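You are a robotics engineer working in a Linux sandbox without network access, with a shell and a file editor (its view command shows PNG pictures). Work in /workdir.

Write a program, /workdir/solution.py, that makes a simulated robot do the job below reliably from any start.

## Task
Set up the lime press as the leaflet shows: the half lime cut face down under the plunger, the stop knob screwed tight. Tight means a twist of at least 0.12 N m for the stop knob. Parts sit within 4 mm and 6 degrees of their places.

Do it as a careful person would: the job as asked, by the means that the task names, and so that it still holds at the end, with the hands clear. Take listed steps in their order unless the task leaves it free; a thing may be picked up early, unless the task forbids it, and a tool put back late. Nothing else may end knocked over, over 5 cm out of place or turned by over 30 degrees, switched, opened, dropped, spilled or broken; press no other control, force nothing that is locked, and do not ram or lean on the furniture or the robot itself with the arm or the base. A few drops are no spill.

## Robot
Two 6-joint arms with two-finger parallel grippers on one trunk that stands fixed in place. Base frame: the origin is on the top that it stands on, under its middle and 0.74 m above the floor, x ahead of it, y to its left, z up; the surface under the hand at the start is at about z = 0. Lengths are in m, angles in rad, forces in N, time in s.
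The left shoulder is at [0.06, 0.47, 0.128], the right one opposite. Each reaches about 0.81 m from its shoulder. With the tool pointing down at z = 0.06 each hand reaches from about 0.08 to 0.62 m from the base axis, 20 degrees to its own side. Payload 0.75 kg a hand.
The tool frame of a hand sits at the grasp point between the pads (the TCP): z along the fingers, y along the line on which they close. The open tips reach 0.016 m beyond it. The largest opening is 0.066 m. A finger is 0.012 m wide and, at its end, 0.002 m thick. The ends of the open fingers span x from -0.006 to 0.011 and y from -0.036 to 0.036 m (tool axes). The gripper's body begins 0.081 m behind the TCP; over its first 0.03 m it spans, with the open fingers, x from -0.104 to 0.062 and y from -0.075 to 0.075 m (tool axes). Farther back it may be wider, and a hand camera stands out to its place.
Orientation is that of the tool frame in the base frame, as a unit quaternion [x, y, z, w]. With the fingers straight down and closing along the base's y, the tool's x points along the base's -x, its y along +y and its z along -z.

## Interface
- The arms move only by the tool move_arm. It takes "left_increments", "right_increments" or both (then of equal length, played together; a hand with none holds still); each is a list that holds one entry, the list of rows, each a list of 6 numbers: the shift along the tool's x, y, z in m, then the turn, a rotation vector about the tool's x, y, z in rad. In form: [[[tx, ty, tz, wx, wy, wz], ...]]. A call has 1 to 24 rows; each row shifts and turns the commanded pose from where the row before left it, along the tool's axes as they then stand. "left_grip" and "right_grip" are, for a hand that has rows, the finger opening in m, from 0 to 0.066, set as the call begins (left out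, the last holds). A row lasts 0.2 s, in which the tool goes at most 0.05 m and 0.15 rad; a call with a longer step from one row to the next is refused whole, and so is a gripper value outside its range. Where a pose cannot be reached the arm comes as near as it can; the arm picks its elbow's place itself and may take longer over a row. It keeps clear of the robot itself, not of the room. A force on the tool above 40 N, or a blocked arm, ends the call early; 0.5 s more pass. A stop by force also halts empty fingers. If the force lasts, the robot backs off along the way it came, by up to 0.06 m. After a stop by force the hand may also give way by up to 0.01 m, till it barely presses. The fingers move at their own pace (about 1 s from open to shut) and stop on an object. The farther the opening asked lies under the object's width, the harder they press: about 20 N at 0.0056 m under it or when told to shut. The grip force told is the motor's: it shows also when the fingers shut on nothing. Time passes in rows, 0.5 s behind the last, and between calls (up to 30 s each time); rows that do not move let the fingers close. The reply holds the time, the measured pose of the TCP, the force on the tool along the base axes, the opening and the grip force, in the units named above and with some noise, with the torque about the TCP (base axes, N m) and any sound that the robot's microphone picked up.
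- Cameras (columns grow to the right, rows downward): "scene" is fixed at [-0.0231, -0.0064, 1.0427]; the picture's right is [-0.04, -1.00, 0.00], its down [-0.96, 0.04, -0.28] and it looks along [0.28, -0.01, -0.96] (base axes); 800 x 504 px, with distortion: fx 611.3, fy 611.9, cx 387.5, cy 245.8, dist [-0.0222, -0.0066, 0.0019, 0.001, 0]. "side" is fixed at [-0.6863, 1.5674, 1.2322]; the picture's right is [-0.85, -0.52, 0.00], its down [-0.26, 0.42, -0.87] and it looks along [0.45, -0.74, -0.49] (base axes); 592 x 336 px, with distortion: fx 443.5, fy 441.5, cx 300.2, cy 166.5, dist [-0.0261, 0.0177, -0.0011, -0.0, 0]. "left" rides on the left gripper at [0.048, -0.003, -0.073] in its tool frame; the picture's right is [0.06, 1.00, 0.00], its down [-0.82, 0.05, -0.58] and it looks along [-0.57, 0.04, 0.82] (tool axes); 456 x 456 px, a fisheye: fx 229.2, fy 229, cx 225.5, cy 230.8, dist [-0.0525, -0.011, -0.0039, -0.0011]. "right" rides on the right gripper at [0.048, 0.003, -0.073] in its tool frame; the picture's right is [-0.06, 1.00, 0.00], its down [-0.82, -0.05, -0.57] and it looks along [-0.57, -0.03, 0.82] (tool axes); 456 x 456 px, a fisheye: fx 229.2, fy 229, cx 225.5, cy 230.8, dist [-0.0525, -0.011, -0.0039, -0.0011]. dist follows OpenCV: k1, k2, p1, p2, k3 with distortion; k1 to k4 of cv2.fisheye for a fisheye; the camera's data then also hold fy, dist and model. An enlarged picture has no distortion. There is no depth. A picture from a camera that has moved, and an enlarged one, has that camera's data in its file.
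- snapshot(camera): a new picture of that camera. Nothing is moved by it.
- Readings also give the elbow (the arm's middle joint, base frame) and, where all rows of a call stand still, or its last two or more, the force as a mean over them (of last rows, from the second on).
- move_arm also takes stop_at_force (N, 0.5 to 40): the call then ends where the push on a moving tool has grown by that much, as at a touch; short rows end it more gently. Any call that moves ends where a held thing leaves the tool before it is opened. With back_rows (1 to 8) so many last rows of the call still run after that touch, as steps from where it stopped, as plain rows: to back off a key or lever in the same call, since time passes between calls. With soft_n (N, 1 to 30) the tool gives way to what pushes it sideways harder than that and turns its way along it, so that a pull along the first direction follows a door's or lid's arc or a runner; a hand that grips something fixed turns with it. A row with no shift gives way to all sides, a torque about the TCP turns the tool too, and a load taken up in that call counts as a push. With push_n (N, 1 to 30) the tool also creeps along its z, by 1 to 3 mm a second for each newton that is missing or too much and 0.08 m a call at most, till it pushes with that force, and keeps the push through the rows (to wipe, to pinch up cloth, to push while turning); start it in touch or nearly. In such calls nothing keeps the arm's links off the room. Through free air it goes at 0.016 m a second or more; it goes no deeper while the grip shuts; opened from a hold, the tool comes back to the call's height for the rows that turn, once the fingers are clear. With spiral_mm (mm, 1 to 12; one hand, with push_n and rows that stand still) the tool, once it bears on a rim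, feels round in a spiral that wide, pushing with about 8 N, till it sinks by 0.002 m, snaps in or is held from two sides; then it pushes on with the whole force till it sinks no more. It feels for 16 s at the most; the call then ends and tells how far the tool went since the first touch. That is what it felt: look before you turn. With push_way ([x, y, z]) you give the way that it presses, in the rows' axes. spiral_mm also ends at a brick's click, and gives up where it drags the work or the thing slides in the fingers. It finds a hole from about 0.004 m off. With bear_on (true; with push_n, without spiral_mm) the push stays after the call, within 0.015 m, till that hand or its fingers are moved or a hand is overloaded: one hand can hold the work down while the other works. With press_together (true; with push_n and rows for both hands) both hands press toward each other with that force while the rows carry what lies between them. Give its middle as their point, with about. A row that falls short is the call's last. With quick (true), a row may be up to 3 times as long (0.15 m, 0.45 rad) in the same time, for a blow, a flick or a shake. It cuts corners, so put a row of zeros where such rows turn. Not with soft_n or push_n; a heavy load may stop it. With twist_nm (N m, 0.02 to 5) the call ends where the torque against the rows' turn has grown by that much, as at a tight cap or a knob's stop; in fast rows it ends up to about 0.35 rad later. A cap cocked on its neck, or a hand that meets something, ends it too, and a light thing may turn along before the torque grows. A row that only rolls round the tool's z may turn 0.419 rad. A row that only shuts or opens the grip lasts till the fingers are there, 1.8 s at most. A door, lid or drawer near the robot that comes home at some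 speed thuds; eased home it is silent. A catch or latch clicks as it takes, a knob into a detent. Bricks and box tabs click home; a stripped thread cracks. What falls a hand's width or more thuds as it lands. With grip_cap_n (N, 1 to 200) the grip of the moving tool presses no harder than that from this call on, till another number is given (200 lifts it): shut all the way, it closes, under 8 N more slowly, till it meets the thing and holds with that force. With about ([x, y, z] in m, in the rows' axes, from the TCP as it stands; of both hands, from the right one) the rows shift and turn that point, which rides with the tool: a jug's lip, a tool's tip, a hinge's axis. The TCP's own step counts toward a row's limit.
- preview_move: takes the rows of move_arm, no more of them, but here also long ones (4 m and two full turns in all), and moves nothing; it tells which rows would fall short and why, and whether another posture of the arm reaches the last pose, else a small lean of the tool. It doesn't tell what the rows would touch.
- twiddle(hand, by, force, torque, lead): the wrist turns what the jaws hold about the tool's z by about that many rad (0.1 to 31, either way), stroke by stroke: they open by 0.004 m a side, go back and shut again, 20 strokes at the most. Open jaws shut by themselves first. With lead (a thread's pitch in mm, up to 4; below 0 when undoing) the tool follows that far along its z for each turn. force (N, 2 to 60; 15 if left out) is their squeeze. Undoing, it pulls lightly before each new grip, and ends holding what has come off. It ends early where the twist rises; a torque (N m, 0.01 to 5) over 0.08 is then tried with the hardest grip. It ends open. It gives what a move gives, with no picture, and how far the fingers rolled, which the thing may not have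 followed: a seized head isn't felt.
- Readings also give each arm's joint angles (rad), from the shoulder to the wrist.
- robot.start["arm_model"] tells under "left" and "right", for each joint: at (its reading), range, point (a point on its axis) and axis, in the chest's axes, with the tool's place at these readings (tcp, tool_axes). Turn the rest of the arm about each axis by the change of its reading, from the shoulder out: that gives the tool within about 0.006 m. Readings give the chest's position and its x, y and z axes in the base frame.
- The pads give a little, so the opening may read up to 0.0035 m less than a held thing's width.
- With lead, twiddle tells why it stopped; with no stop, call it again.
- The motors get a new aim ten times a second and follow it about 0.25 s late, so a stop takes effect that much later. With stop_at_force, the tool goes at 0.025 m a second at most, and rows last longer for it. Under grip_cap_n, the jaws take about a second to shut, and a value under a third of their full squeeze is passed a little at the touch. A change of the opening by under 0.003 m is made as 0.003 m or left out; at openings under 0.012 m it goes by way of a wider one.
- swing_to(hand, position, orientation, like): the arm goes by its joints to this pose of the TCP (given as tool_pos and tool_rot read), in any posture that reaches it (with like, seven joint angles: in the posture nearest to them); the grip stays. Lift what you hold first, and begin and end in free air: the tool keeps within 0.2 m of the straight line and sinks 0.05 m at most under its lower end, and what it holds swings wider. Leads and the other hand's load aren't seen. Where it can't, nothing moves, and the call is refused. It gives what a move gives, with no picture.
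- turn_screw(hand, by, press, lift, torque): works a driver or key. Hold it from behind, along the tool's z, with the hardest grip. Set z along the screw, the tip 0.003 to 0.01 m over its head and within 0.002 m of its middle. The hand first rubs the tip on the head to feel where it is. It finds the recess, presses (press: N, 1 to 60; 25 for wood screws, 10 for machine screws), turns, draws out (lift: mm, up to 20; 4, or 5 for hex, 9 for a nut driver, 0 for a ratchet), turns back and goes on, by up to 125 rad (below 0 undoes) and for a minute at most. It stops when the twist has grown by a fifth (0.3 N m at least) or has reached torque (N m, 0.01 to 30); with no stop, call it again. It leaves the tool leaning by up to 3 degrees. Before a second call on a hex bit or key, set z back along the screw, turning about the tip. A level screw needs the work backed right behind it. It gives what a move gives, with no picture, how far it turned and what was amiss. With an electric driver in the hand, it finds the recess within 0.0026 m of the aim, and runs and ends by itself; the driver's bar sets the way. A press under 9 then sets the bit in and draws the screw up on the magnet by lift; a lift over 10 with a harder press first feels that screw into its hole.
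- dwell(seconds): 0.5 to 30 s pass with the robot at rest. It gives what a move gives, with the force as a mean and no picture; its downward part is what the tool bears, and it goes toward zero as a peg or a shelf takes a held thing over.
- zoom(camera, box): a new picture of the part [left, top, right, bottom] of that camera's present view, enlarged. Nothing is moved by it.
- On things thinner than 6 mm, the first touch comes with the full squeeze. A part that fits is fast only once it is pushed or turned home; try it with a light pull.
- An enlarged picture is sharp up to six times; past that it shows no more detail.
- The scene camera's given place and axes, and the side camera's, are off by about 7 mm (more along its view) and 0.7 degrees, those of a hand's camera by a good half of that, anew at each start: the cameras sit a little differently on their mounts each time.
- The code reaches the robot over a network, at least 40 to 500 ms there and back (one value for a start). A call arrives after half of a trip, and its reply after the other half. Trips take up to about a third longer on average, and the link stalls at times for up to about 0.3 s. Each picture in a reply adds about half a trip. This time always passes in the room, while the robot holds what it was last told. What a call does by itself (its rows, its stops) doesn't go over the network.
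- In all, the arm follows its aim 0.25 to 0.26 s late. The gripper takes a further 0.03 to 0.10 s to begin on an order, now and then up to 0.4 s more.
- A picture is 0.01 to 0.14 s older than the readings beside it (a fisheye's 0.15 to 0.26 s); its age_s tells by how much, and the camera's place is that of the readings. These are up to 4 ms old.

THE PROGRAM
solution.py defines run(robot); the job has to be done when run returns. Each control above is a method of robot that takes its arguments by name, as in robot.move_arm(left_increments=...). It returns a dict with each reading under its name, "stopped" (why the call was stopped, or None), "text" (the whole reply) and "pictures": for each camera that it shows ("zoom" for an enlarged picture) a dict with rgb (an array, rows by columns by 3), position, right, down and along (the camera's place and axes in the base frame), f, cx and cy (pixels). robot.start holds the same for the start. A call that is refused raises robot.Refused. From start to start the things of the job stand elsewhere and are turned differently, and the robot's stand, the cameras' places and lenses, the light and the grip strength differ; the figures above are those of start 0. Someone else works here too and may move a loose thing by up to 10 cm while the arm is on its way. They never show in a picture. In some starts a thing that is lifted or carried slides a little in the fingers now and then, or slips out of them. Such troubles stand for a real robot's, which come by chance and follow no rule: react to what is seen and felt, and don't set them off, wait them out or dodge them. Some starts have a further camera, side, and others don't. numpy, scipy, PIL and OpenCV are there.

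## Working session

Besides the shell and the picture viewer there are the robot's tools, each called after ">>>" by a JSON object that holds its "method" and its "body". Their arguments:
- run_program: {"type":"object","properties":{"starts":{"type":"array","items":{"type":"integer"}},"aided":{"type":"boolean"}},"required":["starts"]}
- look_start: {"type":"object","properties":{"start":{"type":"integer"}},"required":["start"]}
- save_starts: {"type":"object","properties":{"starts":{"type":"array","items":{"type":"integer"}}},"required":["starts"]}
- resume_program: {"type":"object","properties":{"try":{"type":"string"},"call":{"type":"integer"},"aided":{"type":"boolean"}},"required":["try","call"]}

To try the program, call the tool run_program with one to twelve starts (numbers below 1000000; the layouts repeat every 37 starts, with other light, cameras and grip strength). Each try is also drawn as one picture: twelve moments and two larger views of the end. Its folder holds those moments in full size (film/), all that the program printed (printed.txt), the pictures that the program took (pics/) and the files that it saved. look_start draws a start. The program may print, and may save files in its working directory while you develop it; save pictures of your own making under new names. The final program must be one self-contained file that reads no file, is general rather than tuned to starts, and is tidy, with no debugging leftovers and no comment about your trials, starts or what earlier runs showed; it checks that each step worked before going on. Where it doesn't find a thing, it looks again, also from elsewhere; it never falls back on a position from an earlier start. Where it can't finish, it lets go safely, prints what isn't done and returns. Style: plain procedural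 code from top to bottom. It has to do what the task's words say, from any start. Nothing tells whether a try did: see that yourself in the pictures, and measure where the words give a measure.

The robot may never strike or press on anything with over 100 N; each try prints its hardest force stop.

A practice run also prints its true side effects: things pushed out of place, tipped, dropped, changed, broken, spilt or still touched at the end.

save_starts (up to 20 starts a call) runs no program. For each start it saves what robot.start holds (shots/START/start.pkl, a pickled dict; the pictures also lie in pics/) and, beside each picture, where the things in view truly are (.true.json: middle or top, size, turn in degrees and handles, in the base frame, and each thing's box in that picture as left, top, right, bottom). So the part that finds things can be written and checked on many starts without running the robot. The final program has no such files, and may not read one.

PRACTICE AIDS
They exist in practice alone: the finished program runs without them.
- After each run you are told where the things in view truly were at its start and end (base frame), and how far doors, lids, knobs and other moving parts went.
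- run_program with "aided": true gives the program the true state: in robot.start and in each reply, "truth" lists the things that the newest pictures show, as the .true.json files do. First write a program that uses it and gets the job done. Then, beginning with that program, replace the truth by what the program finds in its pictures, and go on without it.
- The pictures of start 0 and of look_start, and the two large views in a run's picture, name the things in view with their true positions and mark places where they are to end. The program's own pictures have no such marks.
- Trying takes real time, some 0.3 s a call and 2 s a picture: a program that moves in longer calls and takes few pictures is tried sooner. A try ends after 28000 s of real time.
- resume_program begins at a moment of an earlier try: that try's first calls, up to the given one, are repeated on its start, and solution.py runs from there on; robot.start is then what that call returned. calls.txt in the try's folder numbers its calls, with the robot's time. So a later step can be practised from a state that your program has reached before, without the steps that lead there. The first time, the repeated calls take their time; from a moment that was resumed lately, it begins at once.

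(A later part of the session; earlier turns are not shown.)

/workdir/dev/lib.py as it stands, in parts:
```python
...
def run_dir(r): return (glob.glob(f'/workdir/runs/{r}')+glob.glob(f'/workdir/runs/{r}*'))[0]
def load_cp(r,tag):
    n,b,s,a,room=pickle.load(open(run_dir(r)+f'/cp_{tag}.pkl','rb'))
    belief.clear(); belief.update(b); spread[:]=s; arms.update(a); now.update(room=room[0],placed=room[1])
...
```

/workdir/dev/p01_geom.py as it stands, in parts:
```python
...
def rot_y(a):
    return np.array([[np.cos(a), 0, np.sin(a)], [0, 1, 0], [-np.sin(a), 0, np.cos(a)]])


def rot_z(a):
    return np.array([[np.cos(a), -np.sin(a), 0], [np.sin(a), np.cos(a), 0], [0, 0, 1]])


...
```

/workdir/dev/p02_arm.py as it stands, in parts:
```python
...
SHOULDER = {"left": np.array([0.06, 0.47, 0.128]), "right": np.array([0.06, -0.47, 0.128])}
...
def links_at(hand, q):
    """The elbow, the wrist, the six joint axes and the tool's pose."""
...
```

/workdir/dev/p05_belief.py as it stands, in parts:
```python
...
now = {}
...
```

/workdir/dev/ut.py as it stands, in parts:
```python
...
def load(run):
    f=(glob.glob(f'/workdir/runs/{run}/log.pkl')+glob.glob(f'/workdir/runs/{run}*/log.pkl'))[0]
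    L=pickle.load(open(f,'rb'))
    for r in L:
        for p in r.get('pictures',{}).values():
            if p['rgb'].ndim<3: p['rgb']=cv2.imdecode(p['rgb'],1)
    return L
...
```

```bash
cd /workdir/dev; cat p06_move.py; cat p13_run.py; cat x_debug.py; cat lib.py; cat resume.py; cat y.py; ls /workdir; ls -d /workdir/*/046* /workdir/046* 2>/dev/null
```

```text
# ---------------------------------------------------------------- moving

def friction_band(hand, q):
    """How far each joint's command has to lead before it turns backward, and forward."""
    reach = np.linalg.norm((links_at(hand, q)[1] - SHOULDER[hand])[:2])
    return -np.array([3.5, 2 + 52 * reach, 14, 2, 4, 2.5]) / 1000, np.array([3.5, 0, 0, 2, 4, 2.5]) / 1000


def steps_between(hand, a, b, pace):
    """Joint angles from a (left out) to b, at most pace apart at the tool."""
    way = gap(tool_at(hand, b), tool_at(hand, a))
    count = int(max(np.linalg.norm(way[:3]), 0.3 * np.linalg.norm(b - a), 0.3 * np.linalg.norm(way[3:])) / pace) + 1
    return list(np.linspace(a, b, count + 1)[1:])


def send(hand, commands, **options):
    """Plays joint commands as rows. Gives whether they ran to the end."""
    arm = arms[hand]
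    poses = [tool_at(hand, arm["command"])]
    for a, b in zip([arm["command"]] + commands, commands):
        poses += [tool_at(hand, q) for q in steps_between(hand, a, b, 42 * MM)]
    steps = [inverse(a) @ b for a, b in zip(poses, poses[1:])]
    rows = [np.r_[step[:3, 3], vector_of(step[:3, :3])].tolist() for step in steps] + [[0.0] * 6]
    arm["command"] = (commands or [arm["command"]])[-1]
    for first in range(0, len(rows), 24):
        try:
            now["reading"] = now["robot"].move_arm(**{hand + "_increments": [rows[first:first + 24]]}, **options)
            halted = now["reading"]["stopped"] or "out of reach" in now["reading"]["text"]
        except now["robot"].Refused:
            halted = True
        astray = gap(tool_at(hand, arm["command"]), tool_at(hand, joints(hand)))
        lost = first + 24 >= len(rows) and (np.linalg.norm(astray[:3]) > 0.045 or np.linalg.norm(astray[3:]) > 0.12)
        if halted or lost:
            arm.update(command=joints(hand), trim=np.zeros(6), adrift=True)
            return False
    return True


def follow(hand, path, touching=False, **options):
    """Moves through joint readings, leading each joint by its friction, and learns from where it comes to rest."""
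    arm, start = arms[hand], joints(hand)
    lead, commands = arm["command"] - start, []
    for before, q in zip([start] + path, path):
        back, forth = friction_band(hand, q) + arm["trim"]
        lead = np.clip(lead + 12 * (q - before), back, forth)
        commands.append(q + lead)
    through = send(hand, commands, **options)
    end = joints(hand)
    forget_slack(hand, 0.3 * np.linalg.norm(end - start))
    if through and not touching:
        lag, last_way = arm["command"] - end, path[-1] - ([start] + path)[-2]
        sliding = (np.abs(end - start) > 0.004) & (np.abs(last_way) > 0.002) & ((end - start) * last_way > 0)
        change = np.where(sliding, 0.55 * (lag - np.where(last_way > 0, forth, back)), lag - np.clip(lag, back, forth))
        arm["trim"] = np.clip(arm["trim"] + change, -0.02, 0.02)
    return through


def in_reach(hand, tool):
    return joint_room(joints_for(hand, tool)).min() > -0.05


def straight(hand, start, goal, pace):
    """Joint readings along the straight way between two tool poses, as far as the arm reaches."""
    way, path = gap(goal, start), []
    count = int(max(np.linalg.norm(way[:3]), 0.3 * np.linalg.norm(way[3:])) / pace) + 1
    for pose in (nudged(start, way * (i + 1) / count) for i in range(count)):
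        if not in_reach(hand, pose):
            break
        path.append(joints_for(hand, pose))
    return path or [joints_for(hand, start)]


def glide(hand, goal, pace=8 * MM, **options):
    return follow(hand, straight(hand, true_tool(hand), goal, pace), **options)


def is_near(hand, goal, within):
    """Whether the tool is at a pose. Its height counts less."""
    miss = gap(goal, true_tool(hand))
    return np.linalg.norm(miss[:3] * [1, 1, 0.6]) < within and np.linalg.norm(miss[3:]) < 14 * within


def settle(hand, goal, within, tries=3):
    """Brings the tool to rest at a pose. It always comes from above, so that the joints slide rather than jerk."""
    for _ in range(tries if in_reach(hand, goal) else 0):
        if is_near(hand, goal, within):
            break
        path = straight(hand, true_tool(hand), shifted(goal, 11 * MM * UP), 5 * MM)
        if not follow(hand, path + path[-1:] + straight(hand, true_tool(hand, path[-1]), goal, 3 * MM)):
            return False
    return is_near(hand, goal, 3 * within)


def set_fingers(hand, width, force=200):
    """Opens or shuts the fingers, and waits till they rest."""
    for _ in range(4):
        before = opening(hand)
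        send(hand, [arms[hand]["command"]] * 3, grip_cap_n=force, **{hand + "_grip": float(np.clip(width, 0, 0.066))})
        if abs(opening(hand) - before) < 0.4 * MM or abs(opening(hand) - width) < 1 * MM:
            break


# ---------------------------------------------------------------- the job

PARTS = ["lime", "collar", "bar", "knob", "strainer", "glass"]
SETBACKS = 16


def assemble():
    """Sets the parts in their places in the leaflet's order, from the first that is missing. Tells whether all sit."""
    for name in STACK[len(now["placed"]) + 1:]:
        if not (name in belief and (is_seated(name) or set_in_place(name))):
            return False
        now["placed"].append(name)
    return True


def run(robot):
    begin(robot)
    for hand in SHOULDER:
        park(hand)
    if not find(["board", "base"]):
        print("Not done: could not find the press and its board; nothing was moved")
        return
    find(PARTS, 1)
    if not calibrate("right"):
        print("Not done: the hand's camera could not make out the press; nothing was moved")
        return
    face_threaded_post("right")
    find(name for name in PARTS if name not in belief)
    for _ in range(SETBACKS):
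        if assemble() and tighten():
            return
        take_stock()
    park("right")
    print("Not done: the stop knob is not tight")
    for name in STACK[len(now["placed"]) + 1:]:
        print("Not done: the", name, "is not in its place")
import pickle, time as _time, traceback
np.set_printoptions(precision=1, suppress=True, linewidth=200)
DBG = {"n": 0, "truth": {}, "log": [], "views": [], "depth": 0}
def say(*a):
    DBG["log"].append("%6.1f " % now["reading"]["time"] + " ".join(str(x) for x in a))
def _truth(name):
    t = DBG["truth"].get(name)
    return None if t is None else np.array(t["centre"])
class Spy:
    def __init__(self, robot):
        self.robot, self.start, self.Refused = robot, robot.start, robot.Refused
    def __getattr__(self, call):
        def go(**kw):
            DBG["n"] += 1
            try:
                r = getattr(self.robot, call)(**kw)
            except self.Refused as e:
                say("REFUSED", call, e); raise
            for t in r.get("truth") or []: DBG["truth"][t["name"].split()[-1]] = t
            if r.get("stopped"): say("STOPPED", call, r["stopped"])
            for k in r:
                if "out of reach" in k: say("STOPPED short", k[:5], r[k][-110:])
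            if call in ("twiddle",) or "sound" in r: say("TEXT", call, {k: v for k, v in r.items() if k not in now["reading"] or k == "sound"}, r["text"][:300])
            return r
        return go
_fit = fit
def fit(views, shape, expected, doubt, tries=0):
    pose, share, info = _fit(views, shape, expected, doubt, tries)
    name = next((n for n, s in SHAPES.items() if s is shape), "other")
    v = views[0]
    if "camera" in v and not DBG["depth"]:
        g = gap(pose, expected); k = len(DBG["views"])
        tr = _truth(name); extra = ""
        if tr is not None:
            t = DBG["truth"][name]
            extra = "| vs truth %s tilt %.1f/%.1f" % ((carry(pose, [0, 0, t["size"][2] / 2]) - tr) / MM, angle_between(pose[:3, 2], UP) / DEG, t["tilt"])
        px = trace(v, shape, pose)[0]
        say("#%d c%d fit %s %s share %.2f n %d step %s %s" % (k, DBG["n"], v["camera"], name, share, len(px), g[:3] / MM, g[3:] / DEG), extra)
        if "png" not in v: v["png"] = cv2.imencode(".png", v["rgb"])[1]; v["mask"] = cv2.imencode(".png", v["open"])[1]
        DBG["views"].append(dict({a: b for a, b in v.items() if a not in ("tones", "open", "rgb", "blockers")}, name=name, expected=expected, doubt=doubt,
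            found=pose, share=share, px=px, tries=tries, belief={n: b.copy() for n, b in belief.items()}, truth=dict(DBG["truth"]),
            held={h: a.get("held") for h, a in arms.items()}, tool={h: true_tool(h) for h in arms}, reading={a: b for a, b in now["reading"].items() if a not in ("pictures", "truth")}))
    return pose, share, info
_make_out = make_out
def make_out(view, name, spot):
    global look
    _look = look
    def look(*a):
        DBG["depth"] = 0
        return _look(*a)
    DBG["depth"] = 1
    try:
        return _make_out(view, name, spot)
    finally:
        look = _look; DBG["depth"] = 0
_send = send
def send(hand, commands, **options):
    rec = dict(hand=hand, c0=arms[hand]["command"].copy(), q0=joints(hand), commands=np.array(commands), trim=arms[hand]["trim"].copy(), options=options, held=arms[hand]["held"] and arms[hand]["held"][0], n=DBG["n"])
    r = _send(hand, commands, **options)
    rec.update(q1=joints(hand), raw=now["reading"][hand + "_joint angles"], rot=now["reading"][hand + "_tool_rot"], pos=now["reading"][hand + "_tool_pos"], W=np.r_[now["reading"][hand + "_force"], now["reading"][hand + "_ft_torque"]], ok=r, aim=DBG.pop("aim", None))
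    DBG.setdefault("moves", []).append(rec)
    return r
_follow = follow
def follow(hand, path, touching=False, **options):
    DBG["aim"] = (np.array(path), touching)
    return _follow(hand, path, touching, **options)
def _wrap(fname):
    f = globals()[fname]
    def g(*a, **k):
        t0 = _time.process_time(); r = f(*a, **k)
        words = [x for x in a if isinstance(x, str)]
        extra = ""
        if fname in ("settle", "glide", "travel"):
            m = gap(a[1], true_tool(a[0])); extra = "miss %s %s at %s F %s" % (m[:3] / MM, m[3:] / DEG, true_tool(a[0])[:3, 3] / MM, now["reading"][a[0] + "_force"])
        if fname == "set_fingers": extra = "%.1f -> %.1f F %.1f" % (a[1] / MM, opening(a[0]) / MM, now["reading"][a[0] + "_gripper_force"])
        if fname in ("study", "make_out") and r:
            n = words[0]; extra = "tilt %.0f / %s" % (angle_between(belief[n][:3, 2], UP) / DEG, DBG["truth"].get(n, {}).get("tilt"))
        if fname == "lower": extra = "miss %s at %s" % (gap(a[1], true_tool(a[0]))[:3] / MM, true_tool(a[0])[:3, 3] / MM)
        if fname == "best_grip" and r[1] is not None: extra = "cost %.2f tilt %.0f az %.0f" % (r[0], angle_between(r[1][:3, 2], -UP) / DEG, heading((belief[a[1]] @ r[1])[:3, 1]) / DEG - 90)
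        if fname == "look_at_held" and r:
            G = inverse(arms[a[1]]["held"][1]); extra = "tip in part %s tilt %.1f roll %.1f" % (carry(G, [0, 0, 0.015]) / MM, angle_between(G[:3, 2], -UP) / DEG, np.arcsin(G[2, 1]) / DEG)
        if fname == "calibrate": extra = "offsets %s" % (belief[a[0]] / DEG)
        if fname == "is_seated": extra = "miss %s tilt %.1f" % ((belief[a[0]][:3, 3] - seat_of(a[0])[:3, 3]) / MM, angle_between(belief[a[0]][:3, 2], UP) / DEG)
        if fname in ("wring", "twist"): extra = "%.3f q5 %.2f lag %.3f tool %s" % (r, joints(a[0])[5], arms[a[0]]["command"][5] - joints(a[0])[5], true_tool(a[0])[:3, 3] / MM)
        if fname == "screwing_plan": extra = "%s %.0f" % (r[0], r[1] / DEG)
        if fname == "grip_knob": extra = "bottom %.1f base %s %.1f" % (belief["knob"][2, 3] / MM, belief["base"][:2, 3] / MM, heading(belief["base"][:3, 0]) / DEG)
        say("c%d" % DBG["n"], fname, *words, r if isinstance(r, (bool, np.bool_)) else "", extra, "(%.0fs)" % (_time.process_time() - t0) if _time.process_time() - t0 > 3 else "")
        return r
    globals()[fname] = g
for _f in "settle glide travel set_fingers best_grip look_at_held calibrate is_seated pick bring find face_threaded_post set_in_place take_stock start_on_thread see_in_place grip_knob leave_knob wring twist screwing_plan put_down tighten anchor let_go study relocate make_out best_rest_ lower".split():
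    if _f in globals(): _wrap(_f)
_job = globals().get("job") or run
def run(robot):
    try:
        _job(Spy(robot))
    except Exception:
        print(traceback.format_exc()[-400:]); say(traceback.format_exc())
    open("debug.txt", "w").write("\n".join(DBG["log"]) + "\n")
    pickle.dump(DBG["views"], open("views.pkl", "wb")); pickle.dump(DBG.get("moves"), open("moves.pkl", "wb"))
def checkpoint(tag):
    k = DBG.setdefault("tags", {}); k[tag] = k.get(tag, 0) + 1; tag += str(k[tag]) if k[tag] > 1 else ""
    pickle.dump((DBG["n"] + DBG.get("base", 0), belief, spread, arms, (now["room"], now["placed"])), open("cp_%s.pkl" % tag, "wb"))
    say("CHECKPOINT", tag, DBG["n"] + DBG.get("base", 0))
def restore(robot, blob):
    import base64
    n, b, s, a, room = pickle.loads(base64.b64decode(blob))
    belief.update(b); spread[:] = s; arms.update(a); DBG["base"] = n
    now.update(robot=robot, reading=robot.start if "time" in robot.start else robot.dwell(seconds=0.5), room=room[0], placed=room[1])
def assemble():
    for name in STACK[len(now["placed"]) + 1:]:
        checkpoint(name)
        if not (name in belief and (is_seated(name) or set_in_place(name))):
            return False
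        now["placed"].append(name)
    checkpoint("screw")
    return True
import glob
exec(''.join(open(p).read() for p in sorted(glob.glob('/workdir/dev/p[0-9]*_*.py'))))
from ut import *
np.set_printoptions(precision=1,suppress=True,linewidth=220)
def run_dir(r): return (glob.glob(f'/workdir/runs/{r}')+glob.glob(f'/workdir/runs/{r}*'))[0]
def load_cp(r,tag):
    n,b,s,a,room=pickle.load(open(run_dir(r)+f'/cp_{tag}.pkl','rb'))
    belief.clear(); belief.update(b); spread[:]=s; arms.update(a); now.update(room=room[0],placed=room[1])
def load_view(r,k):
    v=pickle.load(open(run_dir(r)+'/views.pkl','rb'))[k]
    belief.clear(); belief.update(v['belief']); now['reading']=v['reading']
    for h in v['held']: arms[h]['held']=v['held'][h]
    return v
def names_of(leaving_out=()):
    held=[a['held'][0] for a in arms.values() if a['held']]
    return [n+str(i) for n in BODIES for i,b in enumerate(BODIES[n]) if n in belief and n not in leaving_out and n not in held]+['table','foot','foot2','trunk','s1','s2','s3','s4','wall','leaflet','x']
def audit(hand,path,width,every=1):
    skin=hand_skin(width,arms[hand]['held']); things=solids(); N=names_of()
    for q in path[::every]:
        c=clearances(hand,q,skin,things); k=np.argmin(c); t=true_tool(hand,q)
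        elbow,wrist,_,_=links_at(hand,q+belief[hand]); pts=np.concatenate([carry(t,skin),np.linspace(wrist,elbow,10)])
        j=np.argmin(distances(things,pts)[k])
        print(t[:3,3]/MM,'q',q.round(2).tolist(),N[k],'%.1f'%(c[k]/MM),skin[j]/MM if j<len(skin) else 'arm')
def rebuild(v):
    """A saved view, ready for fitting again."""
    belief.clear(); belief.update({k:b.copy() for k,b in v['belief'].items()}); now['reading']=v['reading']
    w=view_of(dict(v,rgb=cv2.imdecode(v['png'],1)),v['pose']); w['open']=cv2.imdecode(v['mask'],0); name=v['name']
    w['blockers']=[({"pieces": SHAPES["base"]["pieces"][1:]} if o=="base" else SHAPES[o], belief[o]) for o in SHAPES if o in belief and o not in (name,"board") and name in belief and np.linalg.norm(gap(belief[o],belief[name])[:3])<0.28]
    return w
def all_views(r): return pickle.load(open(run_dir(r)+'/views.pkl','rb'))
def tile(w,shape,pose,size=380):
    px=trace(w,shape,pose)[0]; im=w['rgb']
    if len(px): c=(px.min(0)+px.max(0))/2; h=max(np.ptp(px,axis=0).max()*0.7,40)
    else: c=np.array(im.shape[1::-1])/2; h=max(im.shape)/2
    s=size/(2*h); M=np.array([[s,0,size/2-s*c[0]],[0,s,size/2-s*c[1]]]); out=cv2.warpAffine(im,M,(size,size),flags=cv2.INTER_CUBIC)
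    for p in px: cv2.circle(out,tuple(np.round((M@[*p,1])*8).astype(int)),6,(255,0,0),-1,cv2.LINE_AA,3)
    return out
"""resume.py RUN TAG BODY.py : builds a solution that restores a checkpoint and runs BODY's later(robot)"""
import sys,glob,base64,pickle,os
f=(glob.glob(f'/workdir/runs/{sys.argv[1]}/cp_{sys.argv[2]}.pkl')+glob.glob(f'/workdir/runs/{sys.argv[1]}*/cp_{sys.argv[2]}.pkl'))[0]
raw=open(f,'rb').read()
open('/tmp/r.py','w').write(open(sys.argv[3]).read()+'\ndef job(robot):\n    restore(robot, %r)\n    later(robot)\n'%base64.b64encode(raw))
os.system('python3 /workdir/dev/build.py /tmp/r.py /workdir/dev/x_debug.py'); print('try',f.split('/')[-2],'call',pickle.loads(raw)[0])
def later(robot):
    for _ in range(4):
        if assemble() and tighten():
            return
        take_stock()
dev
pics
runs
shots
solution.py
start0
/workdir/runs/046_start313
```

```bash
cd /workdir/dev; grep -n "def map_room" -B40 -A50 p08_see.py; cat L D
```

```text
226-
227-
228-def make_out(view, name, spot):
229-    """Looks for a part that lies on a spot in any way: upright, upside down or on its side."""
230-    believe(name, spot, LYING)
231-    aim(view, name)
232-    ways, choices = [(0, 0, LYING), (np.pi, 0, LYING)], []
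233-    for tilt in {"lime": (), "knob": (69, 93)}.get(name, (90,)):
234-        ways += [(tilt * DEG, turn, ON_ITS_SIDE) for turn in np.arange(12) * np.pi / 6]
235-    for tilt, turn, doubt in ways:
236-        guess = resting(name, spot[:3, 3], rot_z(heading(spot[:3, 0]) + turn) @ rot_x(tilt))
237-        choices.append(support(view, SHAPES[name], guess, doubt, 12 if doubt is ON_ITS_SIDE else 24))
238-    suppose(view["camera"], name, max(choices, key=lambda choice: choice[0])[1], LYING)
239-    if look(view, name):
240-        return True
241-    del belief[name]
242-    return False
243-
244-
245-def pick_out(view, name, fallen):
246-    """Looks for a thing all over a view, by its colour and then by its edges."""
247-    view["pose"] = true_camera(view["camera"])
248-    for spot in spots(colour_match(view, name), BODIES[name][0]):
249-        loose = name not in ("board", "base")
250-        if loose and "board" in belief:
251-            edge = footprint(belief["board"], BODIES["board"][0], spot[:2, 3])
252-            spot[2, 3] = np.interp(edge, (-0.01, 0.03), (0.01, 0))
253-        suppose(view["camera"], name, spot, LYING if loose else ON_TABLE)
254-        size = np.abs(skin_of(name)).max()
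255-        near = view if name == "board" else close_up(view, spot[:3, 3] + 0.02 * UP, 0.8 * size + 0.03)
256-        if not (make_out(near, name, spot) if fallen else look(near, name, 30)):
257-            continue
258-        if loose and "board" in belief and "base" in belief:
259-            rest_on_top(name)
260-        if not loose or -12 * MM < lowest_point(name, belief[name])[2] < (30 if fallen else 22) * MM:
261-            return True
262-    belief.pop(name, None)
263-    return False
264-
265-
266:def map_room(view):
267-    """Takes the wall where the wooden top ends on the right, and the leaflet, as solids to keep clear of."""
268-    green, yellow, bright, shown = from_above(view, 0)
269-    wood = (np.abs(green) < 0.035) & (np.abs(yellow) < 0.08) & (np.abs(bright) < 0.35) & shown
270-    wall = GRID[0, np.argmax(wood.sum(axis=0) > 60), 1]
271-    now["room"] = [(pose_of((0, wall - 0.5, 0)), (0, 2000, 500, 0, 1000))]
272-    paper = (bright > 0.2) & (yellow < -0.1) & shown & (GRID[..., 0] > 0.3) & (GRID[..., 1] > wall + 0.05)
273-    paper = cv2.morphologyEx(paper.astype(np.uint8), cv2.MORPH_CLOSE, np.ones((5, 5)))
274-    count, labels, stats, _ = cv2.connectedComponentsWithStats(cv2.morphologyEx(paper, cv2.MORPH_OPEN, np.ones((7, 7))))
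275-    if count > 1 and stats[1:, cv2.CC_STAT_AREA].max() * CELL**2 > 0.01:
276-        sheet = GRID[labels == 1 + np.argmax(stats[1:, cv2.CC_STAT_AREA])]
277-        front = sheet[:, 0].min()
278-        right = sheet[sheet[:, 0] < front + 0.05, 1].min()
279-        now["room"].append((pose_of((front + 0.2, right + 0.21, 0)), (0, 200, 215, 0, 270)))
#!/bin/bash
# L run [from_time to_time [all]]
f=$(ls -d /workdir/runs/$1 /workdir/runs/$1* 2>/dev/null | head -1)/debug.txt
if [ -z "$2" ]; then grep -E "STOPPED|REFUSED|TEXT|CHECKPOINT|False|is_seated.*True|screwing_plan|wring|Error" $f | grep -vE " settle |is_seated.*False.*miss \[ *-?[0-9]{2,}" | sed -e 's/(the readings are.*//; s/; the commanded.*//; s/ right / /' | cut -c1-130
else awk -v a=$2 -v b=$3 '$1+0>=a && $1+0<=b' $f | { if [ -z "$4" ]; then grep -vE " glide | twist | fit right board"; else grep -E "$4"; fi; } | sed -e 's/(the readings are.*//; s/; the commanded.*//; s/ right / /; s/  */ /g; s/\[ /[/g' | cut -c1-170; fi
#!/bin/bash
f=$(ls -d /workdir/runs/$1 | head -1)/debug.txt
grep -E "DROPPING|STOPPED|REFUSED|Error| study | pick | lower |is_seated.*True|best_grip.*tilt ([5-9].|1..) |best_grip [a-z]+ [a-z]+ +$| find False|travel False" $f | awk -v a=${2:-0} -v b=${3:-99999} '$1+0>=a && $1+0<=b' | sed -e 's/ right / /; s/  */ /g; s/\[ /[/g; s/ c[0-9]* / /; s/([0-9]*s)//; s/miss.*at/at/' | cut -c1-90
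```

```bash
cd /workdir/dev; cat > t313.py <<'E'
from lib import *
load_cp('046_start313','strainer')
print('wall', now['room'][0][0][1,3]+0.5)
M=pickle.load(open(run_dir('046_start313')+'/moves.pkl','rb'))
np.set_printoptions(precision=3,suppress=True)
for m in M:
    if 70<=m['n']<=80 and m['hand']=='right':
        e,w,_,t=links_at('right',m['q1'])
        print(m['n'],m['ok'],'q0',m['q0'],'q1',m['q1'],'cmd',m['commands'][-1] if len(m['commands']) else None,'elbow',e,'tool',t[:3,3])
E
python3 t313.py; sed -n 70,82p /workdir/runs/046_start313/calls.txt | cut -c1-300; ls /workdir/runs/046_start313 /workdir/runs/046_start313/film; grep STOPPED /workdir/runs/046_start313/debug.txt | cut -c1-600
```

```text
wall -0.5719999999999998
70 True q0 [ 1.337  0.749  0.864  0.028  1.594 -0.918] q1 [ 1.337  0.75   0.867  0.031  1.59  -0.92 ] cmd [ 1.336  0.751  0.843  0.027  1.6   -0.918] elbow [ 0.118 -0.229  0.307] tool [0.178 0.051 0.094]
71 True q0 [ 1.337  0.75   0.867  0.031  1.59  -0.92 ] q1 [ 1.333  0.753  0.747  0.03   1.708 -0.922] cmd [ 1.333  0.754  0.71   0.029  1.724 -0.915] elbow [ 0.119 -0.228  0.306] tool [0.18  0.051 0.128]
73 True q0 [ 1.333  0.753  0.747  0.03   1.708 -0.922] q1 [ 1.333  0.753  0.745  0.03   1.708 -0.922] cmd [ 1.333  0.754  0.71   0.029  1.724 -0.915] elbow [ 0.119 -0.228  0.306] tool [0.18  0.051 0.129]
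75 False q0 [ 1.332  0.753  0.745  0.03   1.708 -0.922] q1 [ 1.093 -0.34   2.306  0.062  1.305 -2.45 ] cmd [ 1.11  -0.389  2.312  0.077  1.332 -2.486] elbow [ 0.04  -0.509  0.431] tool [ 0.145 -0.28   0.117]
79 True q0 [ 1.092 -0.339  2.299  0.065  1.306 -2.456] q1 [ 0.129 -0.398  1.464  0.037  1.934 -0.133] cmd [ 0.122 -0.41   1.449  0.038  1.937 -0.133] elbow [-0.001 -0.478  0.428] tool [ 0.286 -0.434  0.375]
70 175.6 s move_arm
71 177.3 s move_arm
72 179.9 s move_arm
73 180.1 s snapshot
74 182.4 s move_arm
75 184.6 s swing_to
76 190.9 s move_arm
77 196.4 s move_arm
78 200.1 s move_arm
79 201.1 s swing_to
80 207.6 s move_arm
81 213.2 s move_arm
82 216.1 s move_arm
/workdir/runs/046_start313:
calls.txt
cp_collar.pkl
cp_glass.pkl
cp_strainer.pkl
cp_strainer2.pkl
debug.txt
film
film.png
moves.pkl
pics
printed.txt
solution.py
views.pkl

/workdir/runs/046_start313/film:
00_0s.png
01_15s.png
02_42s.png
03_67s.png
04_101s.png
05_121s.png
06_151s.png
07_182s.png
08_217s.png
09_251s.png
10_299s.png
11_331s.png
 196.4 STOPPED move_arm stopped in row 15 (right hand): the arm was blocked (upper arm on something outside); the commanded pose is now the measured one
 263.5 STOPPED move_arm stopped in row 7 (right hand): the arm was blocked (upper arm on something outside); the commanded pose is now the measured one
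```

View /workdir/runs/046_start313/film.png

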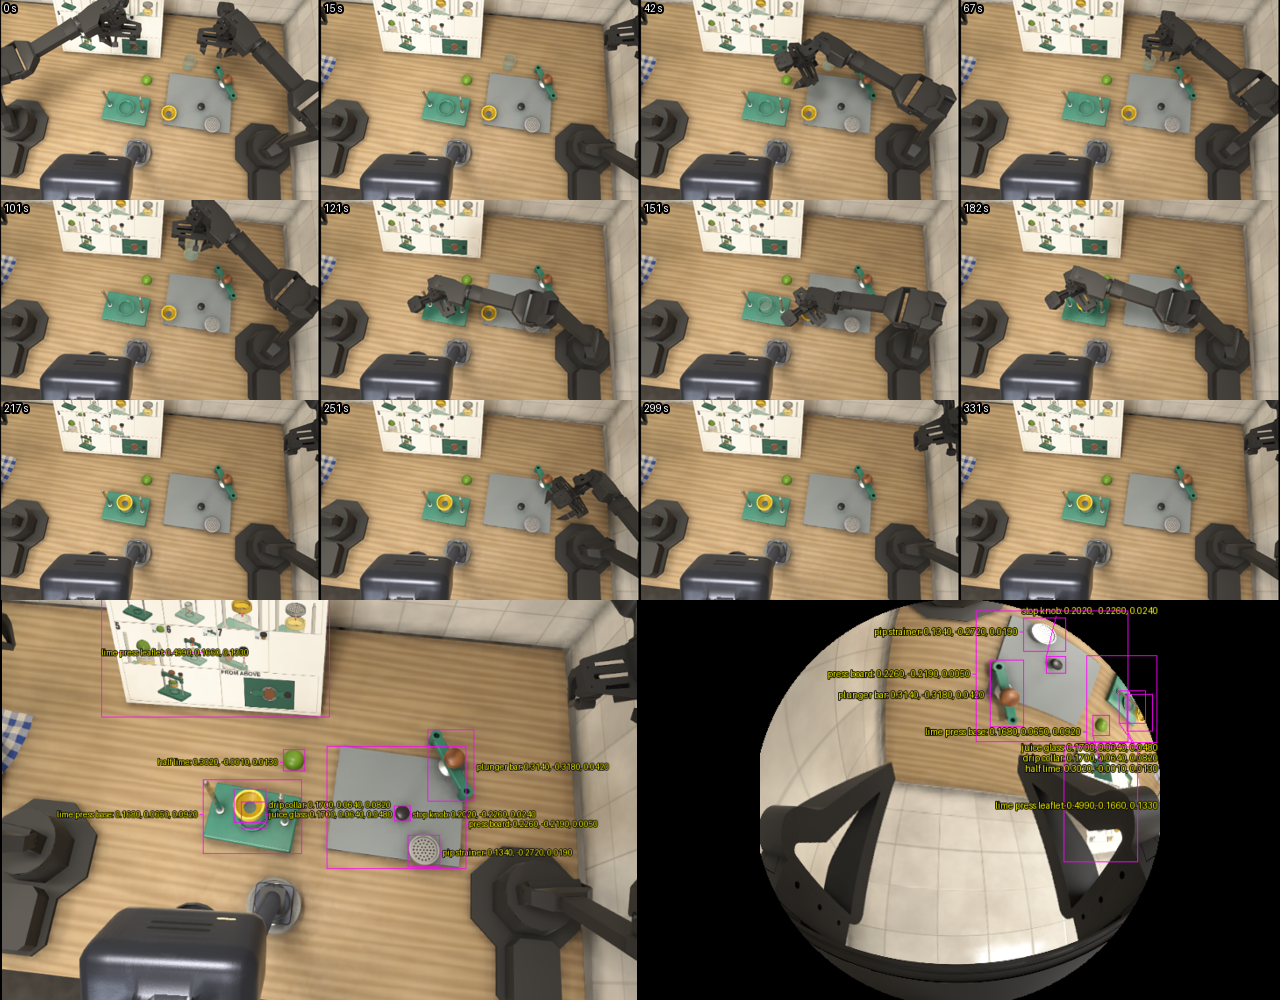

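```bash
cd /workdir/dev; cat > t314.py <<'E'
from lib import *
import os
np.set_printoptions(precision=3,suppress=True)
rows=[]
for d in sorted(glob.glob('/workdir/runs/*')):
    if not os.path.exists(d+'/moves.pkl'): continue
    cps=glob.glob(d+'/cp_*.pkl')
    if not cps: continue
    try:
        n,b,s,a,room=pickle.load(open(cps[0],'rb')); wall=room[0][0][0][1,3]+0.5
        M=pickle.load(open(d+'/moves.pkl','rb'))
    except Exception as e: continue
    best=None
    for m in M or []:
        if m['hand']!='right': continue
        for q in list(m['commands'])+[m['q1']] if m['ok'] else [m['q1']]:
            e=links_at('right',q)[0]; 
            mid=SHOULDER['right']+rot_z(q[0])@rot_y(q[1])@np.array([0,0,0.3])
            if best is None or mid[1]-wall<best[0]: best=(mid[1]-wall,e[1]-wall,q[:3],m['ok'])
    if best: rows.append((best,wall,d.split('/')[-1]))
rows.sort(key=lambda r:r[0][0])
for b,w,d in rows[:25]: print('%.3f %.3f'%b[:2],b[2],b[3],'%.3f'%w,d)
print(len(rows), np.percentile([r[1] for r in rows],[0,10,50,90,100]))
E
python3 t314.py; grep -l "upper arm" /workdir/runs/*/debug.txt; grep -h "was blocked" /workdir/runs/*/debug.txt | sed 's/.*blocked//; s/;.*//' | sort | uniq -c
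```

```text
-0.013 0.040 [ 1.253 -0.355  2.291] True -0.556 035_start54
0.013 0.063 [ 1.093 -0.34   2.306] False -0.572 046_start313
0.020 0.068 [ 1.03  -0.366  2.379] True -0.582 036_start64
0.023 0.080 [ 1.483 -0.269  1.999] True -0.572 040_start74
0.025 0.083 [ 1.507 -0.233  2.417] True -0.564 032_start10
0.030 0.070 [ 0.795 -0.304  2.138] True -0.564 029_start8
0.033 0.075 [ 0.963 -0.523  2.244] True -0.626 029_start11
0.036 0.093 [ 1.585 -0.244  1.819] True -0.578 040_start73
0.036 0.085 [ 1.075 -0.333  2.289] True -0.592 035_start57
0.037 0.094 [ 1.586 -0.24   1.811] True -0.578 036_start73
0.037 0.094 [ 1.428 -0.221  2.124] True -0.572 036_start74
0.037 0.087 [ 1.068 -0.25   2.181] True -0.572 040_start80
0.041 0.091 [ 1.071 -0.25   2.173] True -0.576 029_start6
0.041 0.094 [ 1.152 -0.268  2.013] True -0.584 035_start62
0.044 0.097 [ 1.403 -0.433  2.016] True -0.638 036_start63
0.044 0.087 [ 0.959 -0.474  2.387] True -0.626 031_start11
0.045 0.098 [ 1.325 -0.413  2.004] True -0.632 035_start61
0.050 0.095 [ 0.883 -0.252  1.848] True -0.578 035_start55
0.053 0.111 [ 1.448 -0.213  1.968] True -0.586 029_start30
0.053 0.108 [ 1.272 -0.278  1.89 ] True -0.602 031_start9
0.055 0.109 [ 1.269 -0.301  1.917] True -0.610 036_start70
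0.055 0.110 [ 1.436 -0.36   1.947] True -0.630 035_start58
0.057 0.094 [ 0.724 -0.302  1.936] True -0.586 040_start82
0.057 0.096 [ 0.755 -0.241  1.789] True -0.576 036_start66
0.058 0.111 [ 1.383 -0.441  2.426] True -0.654 033_start12
61 [-0.686 -0.672 -0.622 -0.572 -0.556]
/workdir/runs/030_start30/debug.txt
/workdir/runs/046_start313/debug.txt
     58  (upper arm on something outside)
```

```bash
cd /workdir/dev; grep STOPPED /workdir/runs/030_start30/debug.txt | head -5 | cut -c1-150; ls /workdir/runs/030_start30; cat > t315.py <<'E'
from lib import *
np.set_printoptions(precision=3,suppress=True)
for r in ('030_start30','035_start54','046_start313'):
    d=run_dir(r)
    cps=glob.glob(d+'/cp_*.pkl')
    n,b,s,a,room=pickle.load(open(cps[0],'rb'))
    try: wall=room[0][0][0][1,3]+0.5
    except Exception: wall=room[0][0][1,3]+0.5
    print(r,'wall',wall)
    try: M=pickle.load(open(d+'/moves.pkl','rb'))
    except Exception as e: print(e); continue
    k=0
    for m in M:
        q=m['q1']; mid=SHOULDER['right']+rot_z(q[0])@rot_y(q[1])@np.array([0,0,0.3])
        if m['hand']=='right' and (not m['ok'] or mid[1]-wall<0.04) and k<12:
            k+=1; print(m['n'],m['ok'],q,mid,'%.3f'%(mid[1]-wall))
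E
python3 t315.py; cat p08_see.py | sed -n 1,110p
```

```text
   4.7 STOPPED short right row 20 (row 20: the arm would meet the other arm; short by 0.015 m and 0.017 rad)
   9.3 STOPPED short right row 1 (row 1: the arm would meet the other arm; short by 0.01 m and 0.035 rad)
  10.1 STOPPED short right row 1 (row 1: the arm would meet the other arm; short by 0.008 m and 0.017 rad)
  10.9 STOPPED short right row 1 (row 1: the arm would meet the other arm; short by 0.009 m and 0.017 rad)
  11.7 STOPPED short right row 1 (row 1: the arm would meet the other arm; short by 0.007 m and 0.017 rad)
calls.txt
debug.txt
film
film.png
moves.pkl
pics
printed.txt
rep.npy
solution.py
views.pkl


# ---------------------------------------------------------------- looking

LEAST_SHARE = {"base": 0.6, "board": 0.7, "glass": 0.45, "collar": 0.5, "strainer": 0.5, "lime": 0.5, "bar": 0.5,
               "knob": 0.5}


def take(camera, box=None):
    """A new picture, or an enlarged part of one, as a view."""
    if box is None:
        picture = now["robot"].snapshot(camera=camera)["pictures"][camera]
    else:
        picture = now["robot"].zoom(camera=camera, box=box)["pictures"]["zoom"]
    view = dict(view_of(picture, true_camera(camera)), camera=camera)
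    for finger in at_fingers(FINGER_HULL, opening(camera)) if camera in arms else ():
        cover(view, carry(true_tool(camera), finger))
    return view


def close_up(view, point, radius):
    """An enlarged picture of so much round a point of this view."""
    rows, cols = view["open"].shape
    half = np.clip(radius * view["f"] / np.linalg.norm(point - view["pose"][:3, 3]), rows / 12, rows / 4.6)
    half = np.array([half * cols / rows, half])
    middle = np.clip(project(view, point), half + 1, [cols, rows] - half - 2)
    return take(view["camera"], [int(v) for v in np.r_[middle - half, middle + half]])


def aim(view, name):
    """Brings a view up to what is now believed, ready for fitting this thing."""
    for hand, arm in arms.items():
        if arm["held"]:
            belief[arm["held"][0]] = true_tool(hand) @ arm["held"][1]
    view["pose"] = true_camera(view["camera"])
    view["blockers"] = [({"pieces": SHAPES["base"]["pieces"][1:]} if other == "base" else SHAPES[other], belief[other])
                        for other in SHAPES if other in belief and other not in (name, "board")
                        and np.linalg.norm(gap(belief[other], belief[name])[:3]) < 0.28]


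def look(view, name, tries=0):
    """Fits a thing where it should be in the view and, if it is there, learns from it."""
    aim(view, name)
    links = links_of(view["camera"], name)
    before = links @ spread @ links.T
    trust = np.linalg.inv(before)
    pose, share, information = fit([view], SHAPES[name], belief[name], before, tries)
    step = gap(pose, belief[name])
    if share < LEAST_SHARE[name] or step @ trust @ step > 60:
        return False
    sight = np.r_[pose[:3, 3] - view["pose"][:3, 3], 0, 0, 0] * (0.003 if name in ("base", "board") else 0.012)
    error = doubt_of(0.3 * MM, 0.25 * DEG) + np.outer(sight, sight)
    damping = np.linalg.inv(np.eye(6) + (information - trust) @ error)
    after = np.linalg.inv(trust + damping @ (information - trust))
    learn(links, after @ damping @ information @ step, before, (after + after.T) / 2)
    return True


def look_at_held(view, hand):
    """Measures how the held thing sits in the fingers. The lime's round outline says too little of its lean."""
    name, tool = arms[hand]["held"][0], true_tool(hand)
    aim(view, name)
    axes, best = np.kron(np.eye(2), tool[:3, :3]), LEAST_SHARE[name]
    axes[:3, 3:] = np.cross(belief[name][:3, 3] - carry(tool, 10 * MM * UP), np.eye(3)) @ tool[:3, :3]
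    for slip, swing, tries in ((2, 4, 0), (6, 12, 30), (6, 35, 90)):
        turn = np.full(3, 0.3) if name == "lime" else np.array([2, swing, 2])
        doubt = doubt_of(np.array([slip, 1, slip]) * MM, turn * DEG)
        pose, share, _ = fit([view], SHAPES[name], belief[name], axes @ doubt @ axes.T, tries)
        if share > best:
            arms[hand]["held"], best = (name, inverse(tool) @ pose), share + 0.05
        if best > LEAST_SHARE[name] + (0.1 if tries else 0.2):
            break
    return best > LEAST_SHARE[name]


def is_tumbled(name):
    return belief[name][2, 2] < 0.75


def lowest_point(name, pose):
    downhill = -unit(UP - pose[:3, 2] * pose[2, 2])
    return min((carry(pose, piece["at"] + z * UP) + r * downhill
                for piece in SHAPES[name]["pieces"] for r, z in piece.get("corners", ())), key=lambda point: point[2])


def middle_of(name, pose):
    return carry(pose, max(body[4] for body in BODIES[name]) / 2 * MM * UP)


def resting(name, point, rot):
    """The pose of a part that is turned like this and lies on this point."""
    pose = pose_of(rot=rot)
    return shifted(pose, point - np.r_[middle_of(name, pose)[:2], lowest_point(name, pose)[2]])


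def ground_under(point):
    """The point on the table, the board or the base's plate under this one."""
    tops = [BODIES[top][0][4] * MM for top in ("board", "base")
            if footprint(belief[top], BODIES[top][0], point[:2]) < 0]
    return np.r_[point[:2], max(tops, default=0)]


def rest_on_top(name):
    """Takes in that a loose part rests on the board or the table, and flat unless it leans on an edge or has tumbled.
    The lean of the lime follows from how far it overhangs."""
    pose, lowest, board = belief[name], lowest_point(name, belief[name]), (belief["board"], BODIES["board"][0])
    edge = footprint(*board, pose[:2, 3])
    level, normal = 10 * MM * (edge < -5 * MM or edge < 5 * MM < lowest[2]), UP
    off = {top: footprint(belief[top], BODIES[top][0], carry(pose, skin_of(name))[:, :2]).min() > 3 * MM
           for top in ("board", "base")}Traceback (most recent call last):
  File "/workdir/dev/t315.py", line 6, in <module>
    n,b,s,a,room=pickle.load(open(cps[0],'rb'))
                                  ~~~^^^
IndexError: list index out of range
```

```bash
cd /workdir/dev; cat > t315.py <<'E'
from lib import *
np.set_printoptions(precision=3,suppress=True)
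for r in ('030_start30','035_start54','046_start313'):
    d=run_dir(r)
    cps=glob.glob(d+'/cp_*.pkl'); wall=-0.57
    if cps:
        n,b,s,a,room=pickle.load(open(cps[0],'rb'))
        wall=room[0][0][0][1,3]+0.5
    print(r,'wall',wall)
    try: M=pickle.load(open(d+'/moves.pkl','rb'))
    except Exception as e: print(e); continue
    k=0
    for m in M:
        q=m['q1']; mid=SHOULDER['right']+rot_z(q[0])@rot_y(q[1])@np.array([0,0,0.3])
        if m['hand']=='right' and (mid[1]-wall<0.04) and k<12:
            k+=1; print(m['n'],m['ok'],q,mid,'%.3f'%(mid[1]-wall))
E
python3 t315.py; grep "upper arm" /workdir/runs/030_start30/debug.txt | head -3 | cut -c1-150; python3 - <<'E'
import cv2,glob
f=sorted(glob.glob('/workdir/runs/046_start313/film/*'))
a=cv2.imread(f[9]); print(a.shape)
ps=sorted(glob.glob('/workdir/runs/046_start313/pics/*scene*.png')); print(ps[:10])
print(glob.glob('/workdir/runs/046_start313/pics/*side*'))
E
```

```text
030_start30 wall -0.57
115 False [ 0.965 -0.362  1.773  0.002  1.192  0.007] [-0.001 -0.557  0.409] 0.013
116 False [ 0.964 -0.363  1.886  0.009  1.111  0.005] [-0.001 -0.557  0.408] 0.013
117 False [ 0.965 -0.363  1.952  0.007  1.075 -0.   ] [-0.001 -0.558  0.408] 0.012
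118 False [ 0.964 -0.362  1.956  0.     1.076 -0.   ] [-0.001 -0.557  0.409] 0.013
119 False [ 0.964 -0.363  1.967  0.002  1.063  0.002] [-0.001 -0.557  0.408] 0.013
120 False [ 0.964 -0.362  1.976 -0.003  1.059  0.01 ] [-0.001 -0.557  0.409] 0.013
121 False [ 0.963 -0.363  1.981  0.009  1.047  0.003] [-0.001 -0.557  0.408] 0.013
122 False [ 0.963 -0.363  1.981  0.005  1.061  0.005] [-0.001 -0.557  0.408] 0.013
123 False [ 0.963 -0.363  1.985 -0.002  1.052  0.012] [-0.001 -0.557  0.408] 0.013
124 False [ 0.963 -0.363  1.986  0.01   1.056  0.003] [-0.001 -0.557  0.408] 0.013
125 False [ 0.963 -0.362  1.983  0.003  1.059  0.016] [-0.001 -0.557  0.409] 0.013
126 False [ 0.963 -0.362  1.984 -0.005  1.064  0.014] [-0.001 -0.557  0.409] 0.013
035_start54 wall -0.5559999999999998
83 True [ 1.26  -0.341  2.288 -0.093  1.379  2.419] [ 0.029 -0.565  0.411] -0.009
86 True [ 1.21  -0.28   2.432 -0.053  1.108  2.367] [ 0.031 -0.547  0.416] 0.009
88 True [ 1.204 -0.217  2.471 -0.054  1.009  2.37 ] [ 0.037 -0.53   0.421] 0.026
89 True [ 1.208 -0.181  2.485 -0.061  0.965  2.377] [ 0.041 -0.521  0.423] 0.035
90 True [ 1.208 -0.18   2.485 -0.061  0.965  2.379] [ 0.041 -0.52   0.423] 0.036
91 True [ 1.208 -0.18   2.485 -0.061  0.965  2.379] [ 0.041 -0.52   0.423] 0.036
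92 True [ 1.209 -0.272  2.426 -0.06   1.117  2.37 ] [ 0.032 -0.545  0.417] 0.011
046_start313 wall -0.5719999999999998
75 False [ 1.093 -0.34   2.306  0.062  1.305 -2.45 ] [ 0.014 -0.559  0.411] 0.013
98 False [ 1.093 -0.339  2.29   0.07   1.323 -2.491] [ 0.014 -0.559  0.411] 0.013
 100.0 STOPPED move_arm stopped in row 10 (right hand): the arm was blocked (upper arm on something outside); the commanded pose is now the measured o
 102.5 STOPPED move_arm stopped in row 5 (right hand): the arm was blocked (upper arm on something outside); the commanded pose is now the measured on
 104.1 STOPPED move_arm stopped in row 5 (right hand): the arm was blocked (upper arm on something outside); the commanded pose is now the measured on
(400, 640, 3)
['/workdir/runs/046_start313/pics/000_scene.png', '/workdir/runs/046_start313/pics/009_scene.png', '/workdir/runs/046_start313/pics/011_scene.png', '/workdir/runs/046_start313/pics/107_scene.png', '/workdir/runs/046_start313/pics/116_scene.png', '/workdir/runs/046_start313/pics/133_scene.png', '/workdir/runs/046_start313/pics/142_scene.png']
['/workdir/runs/046_start313/pics/000_side.json', '/workdir/runs/046_start313/pics/000_side.png']
```

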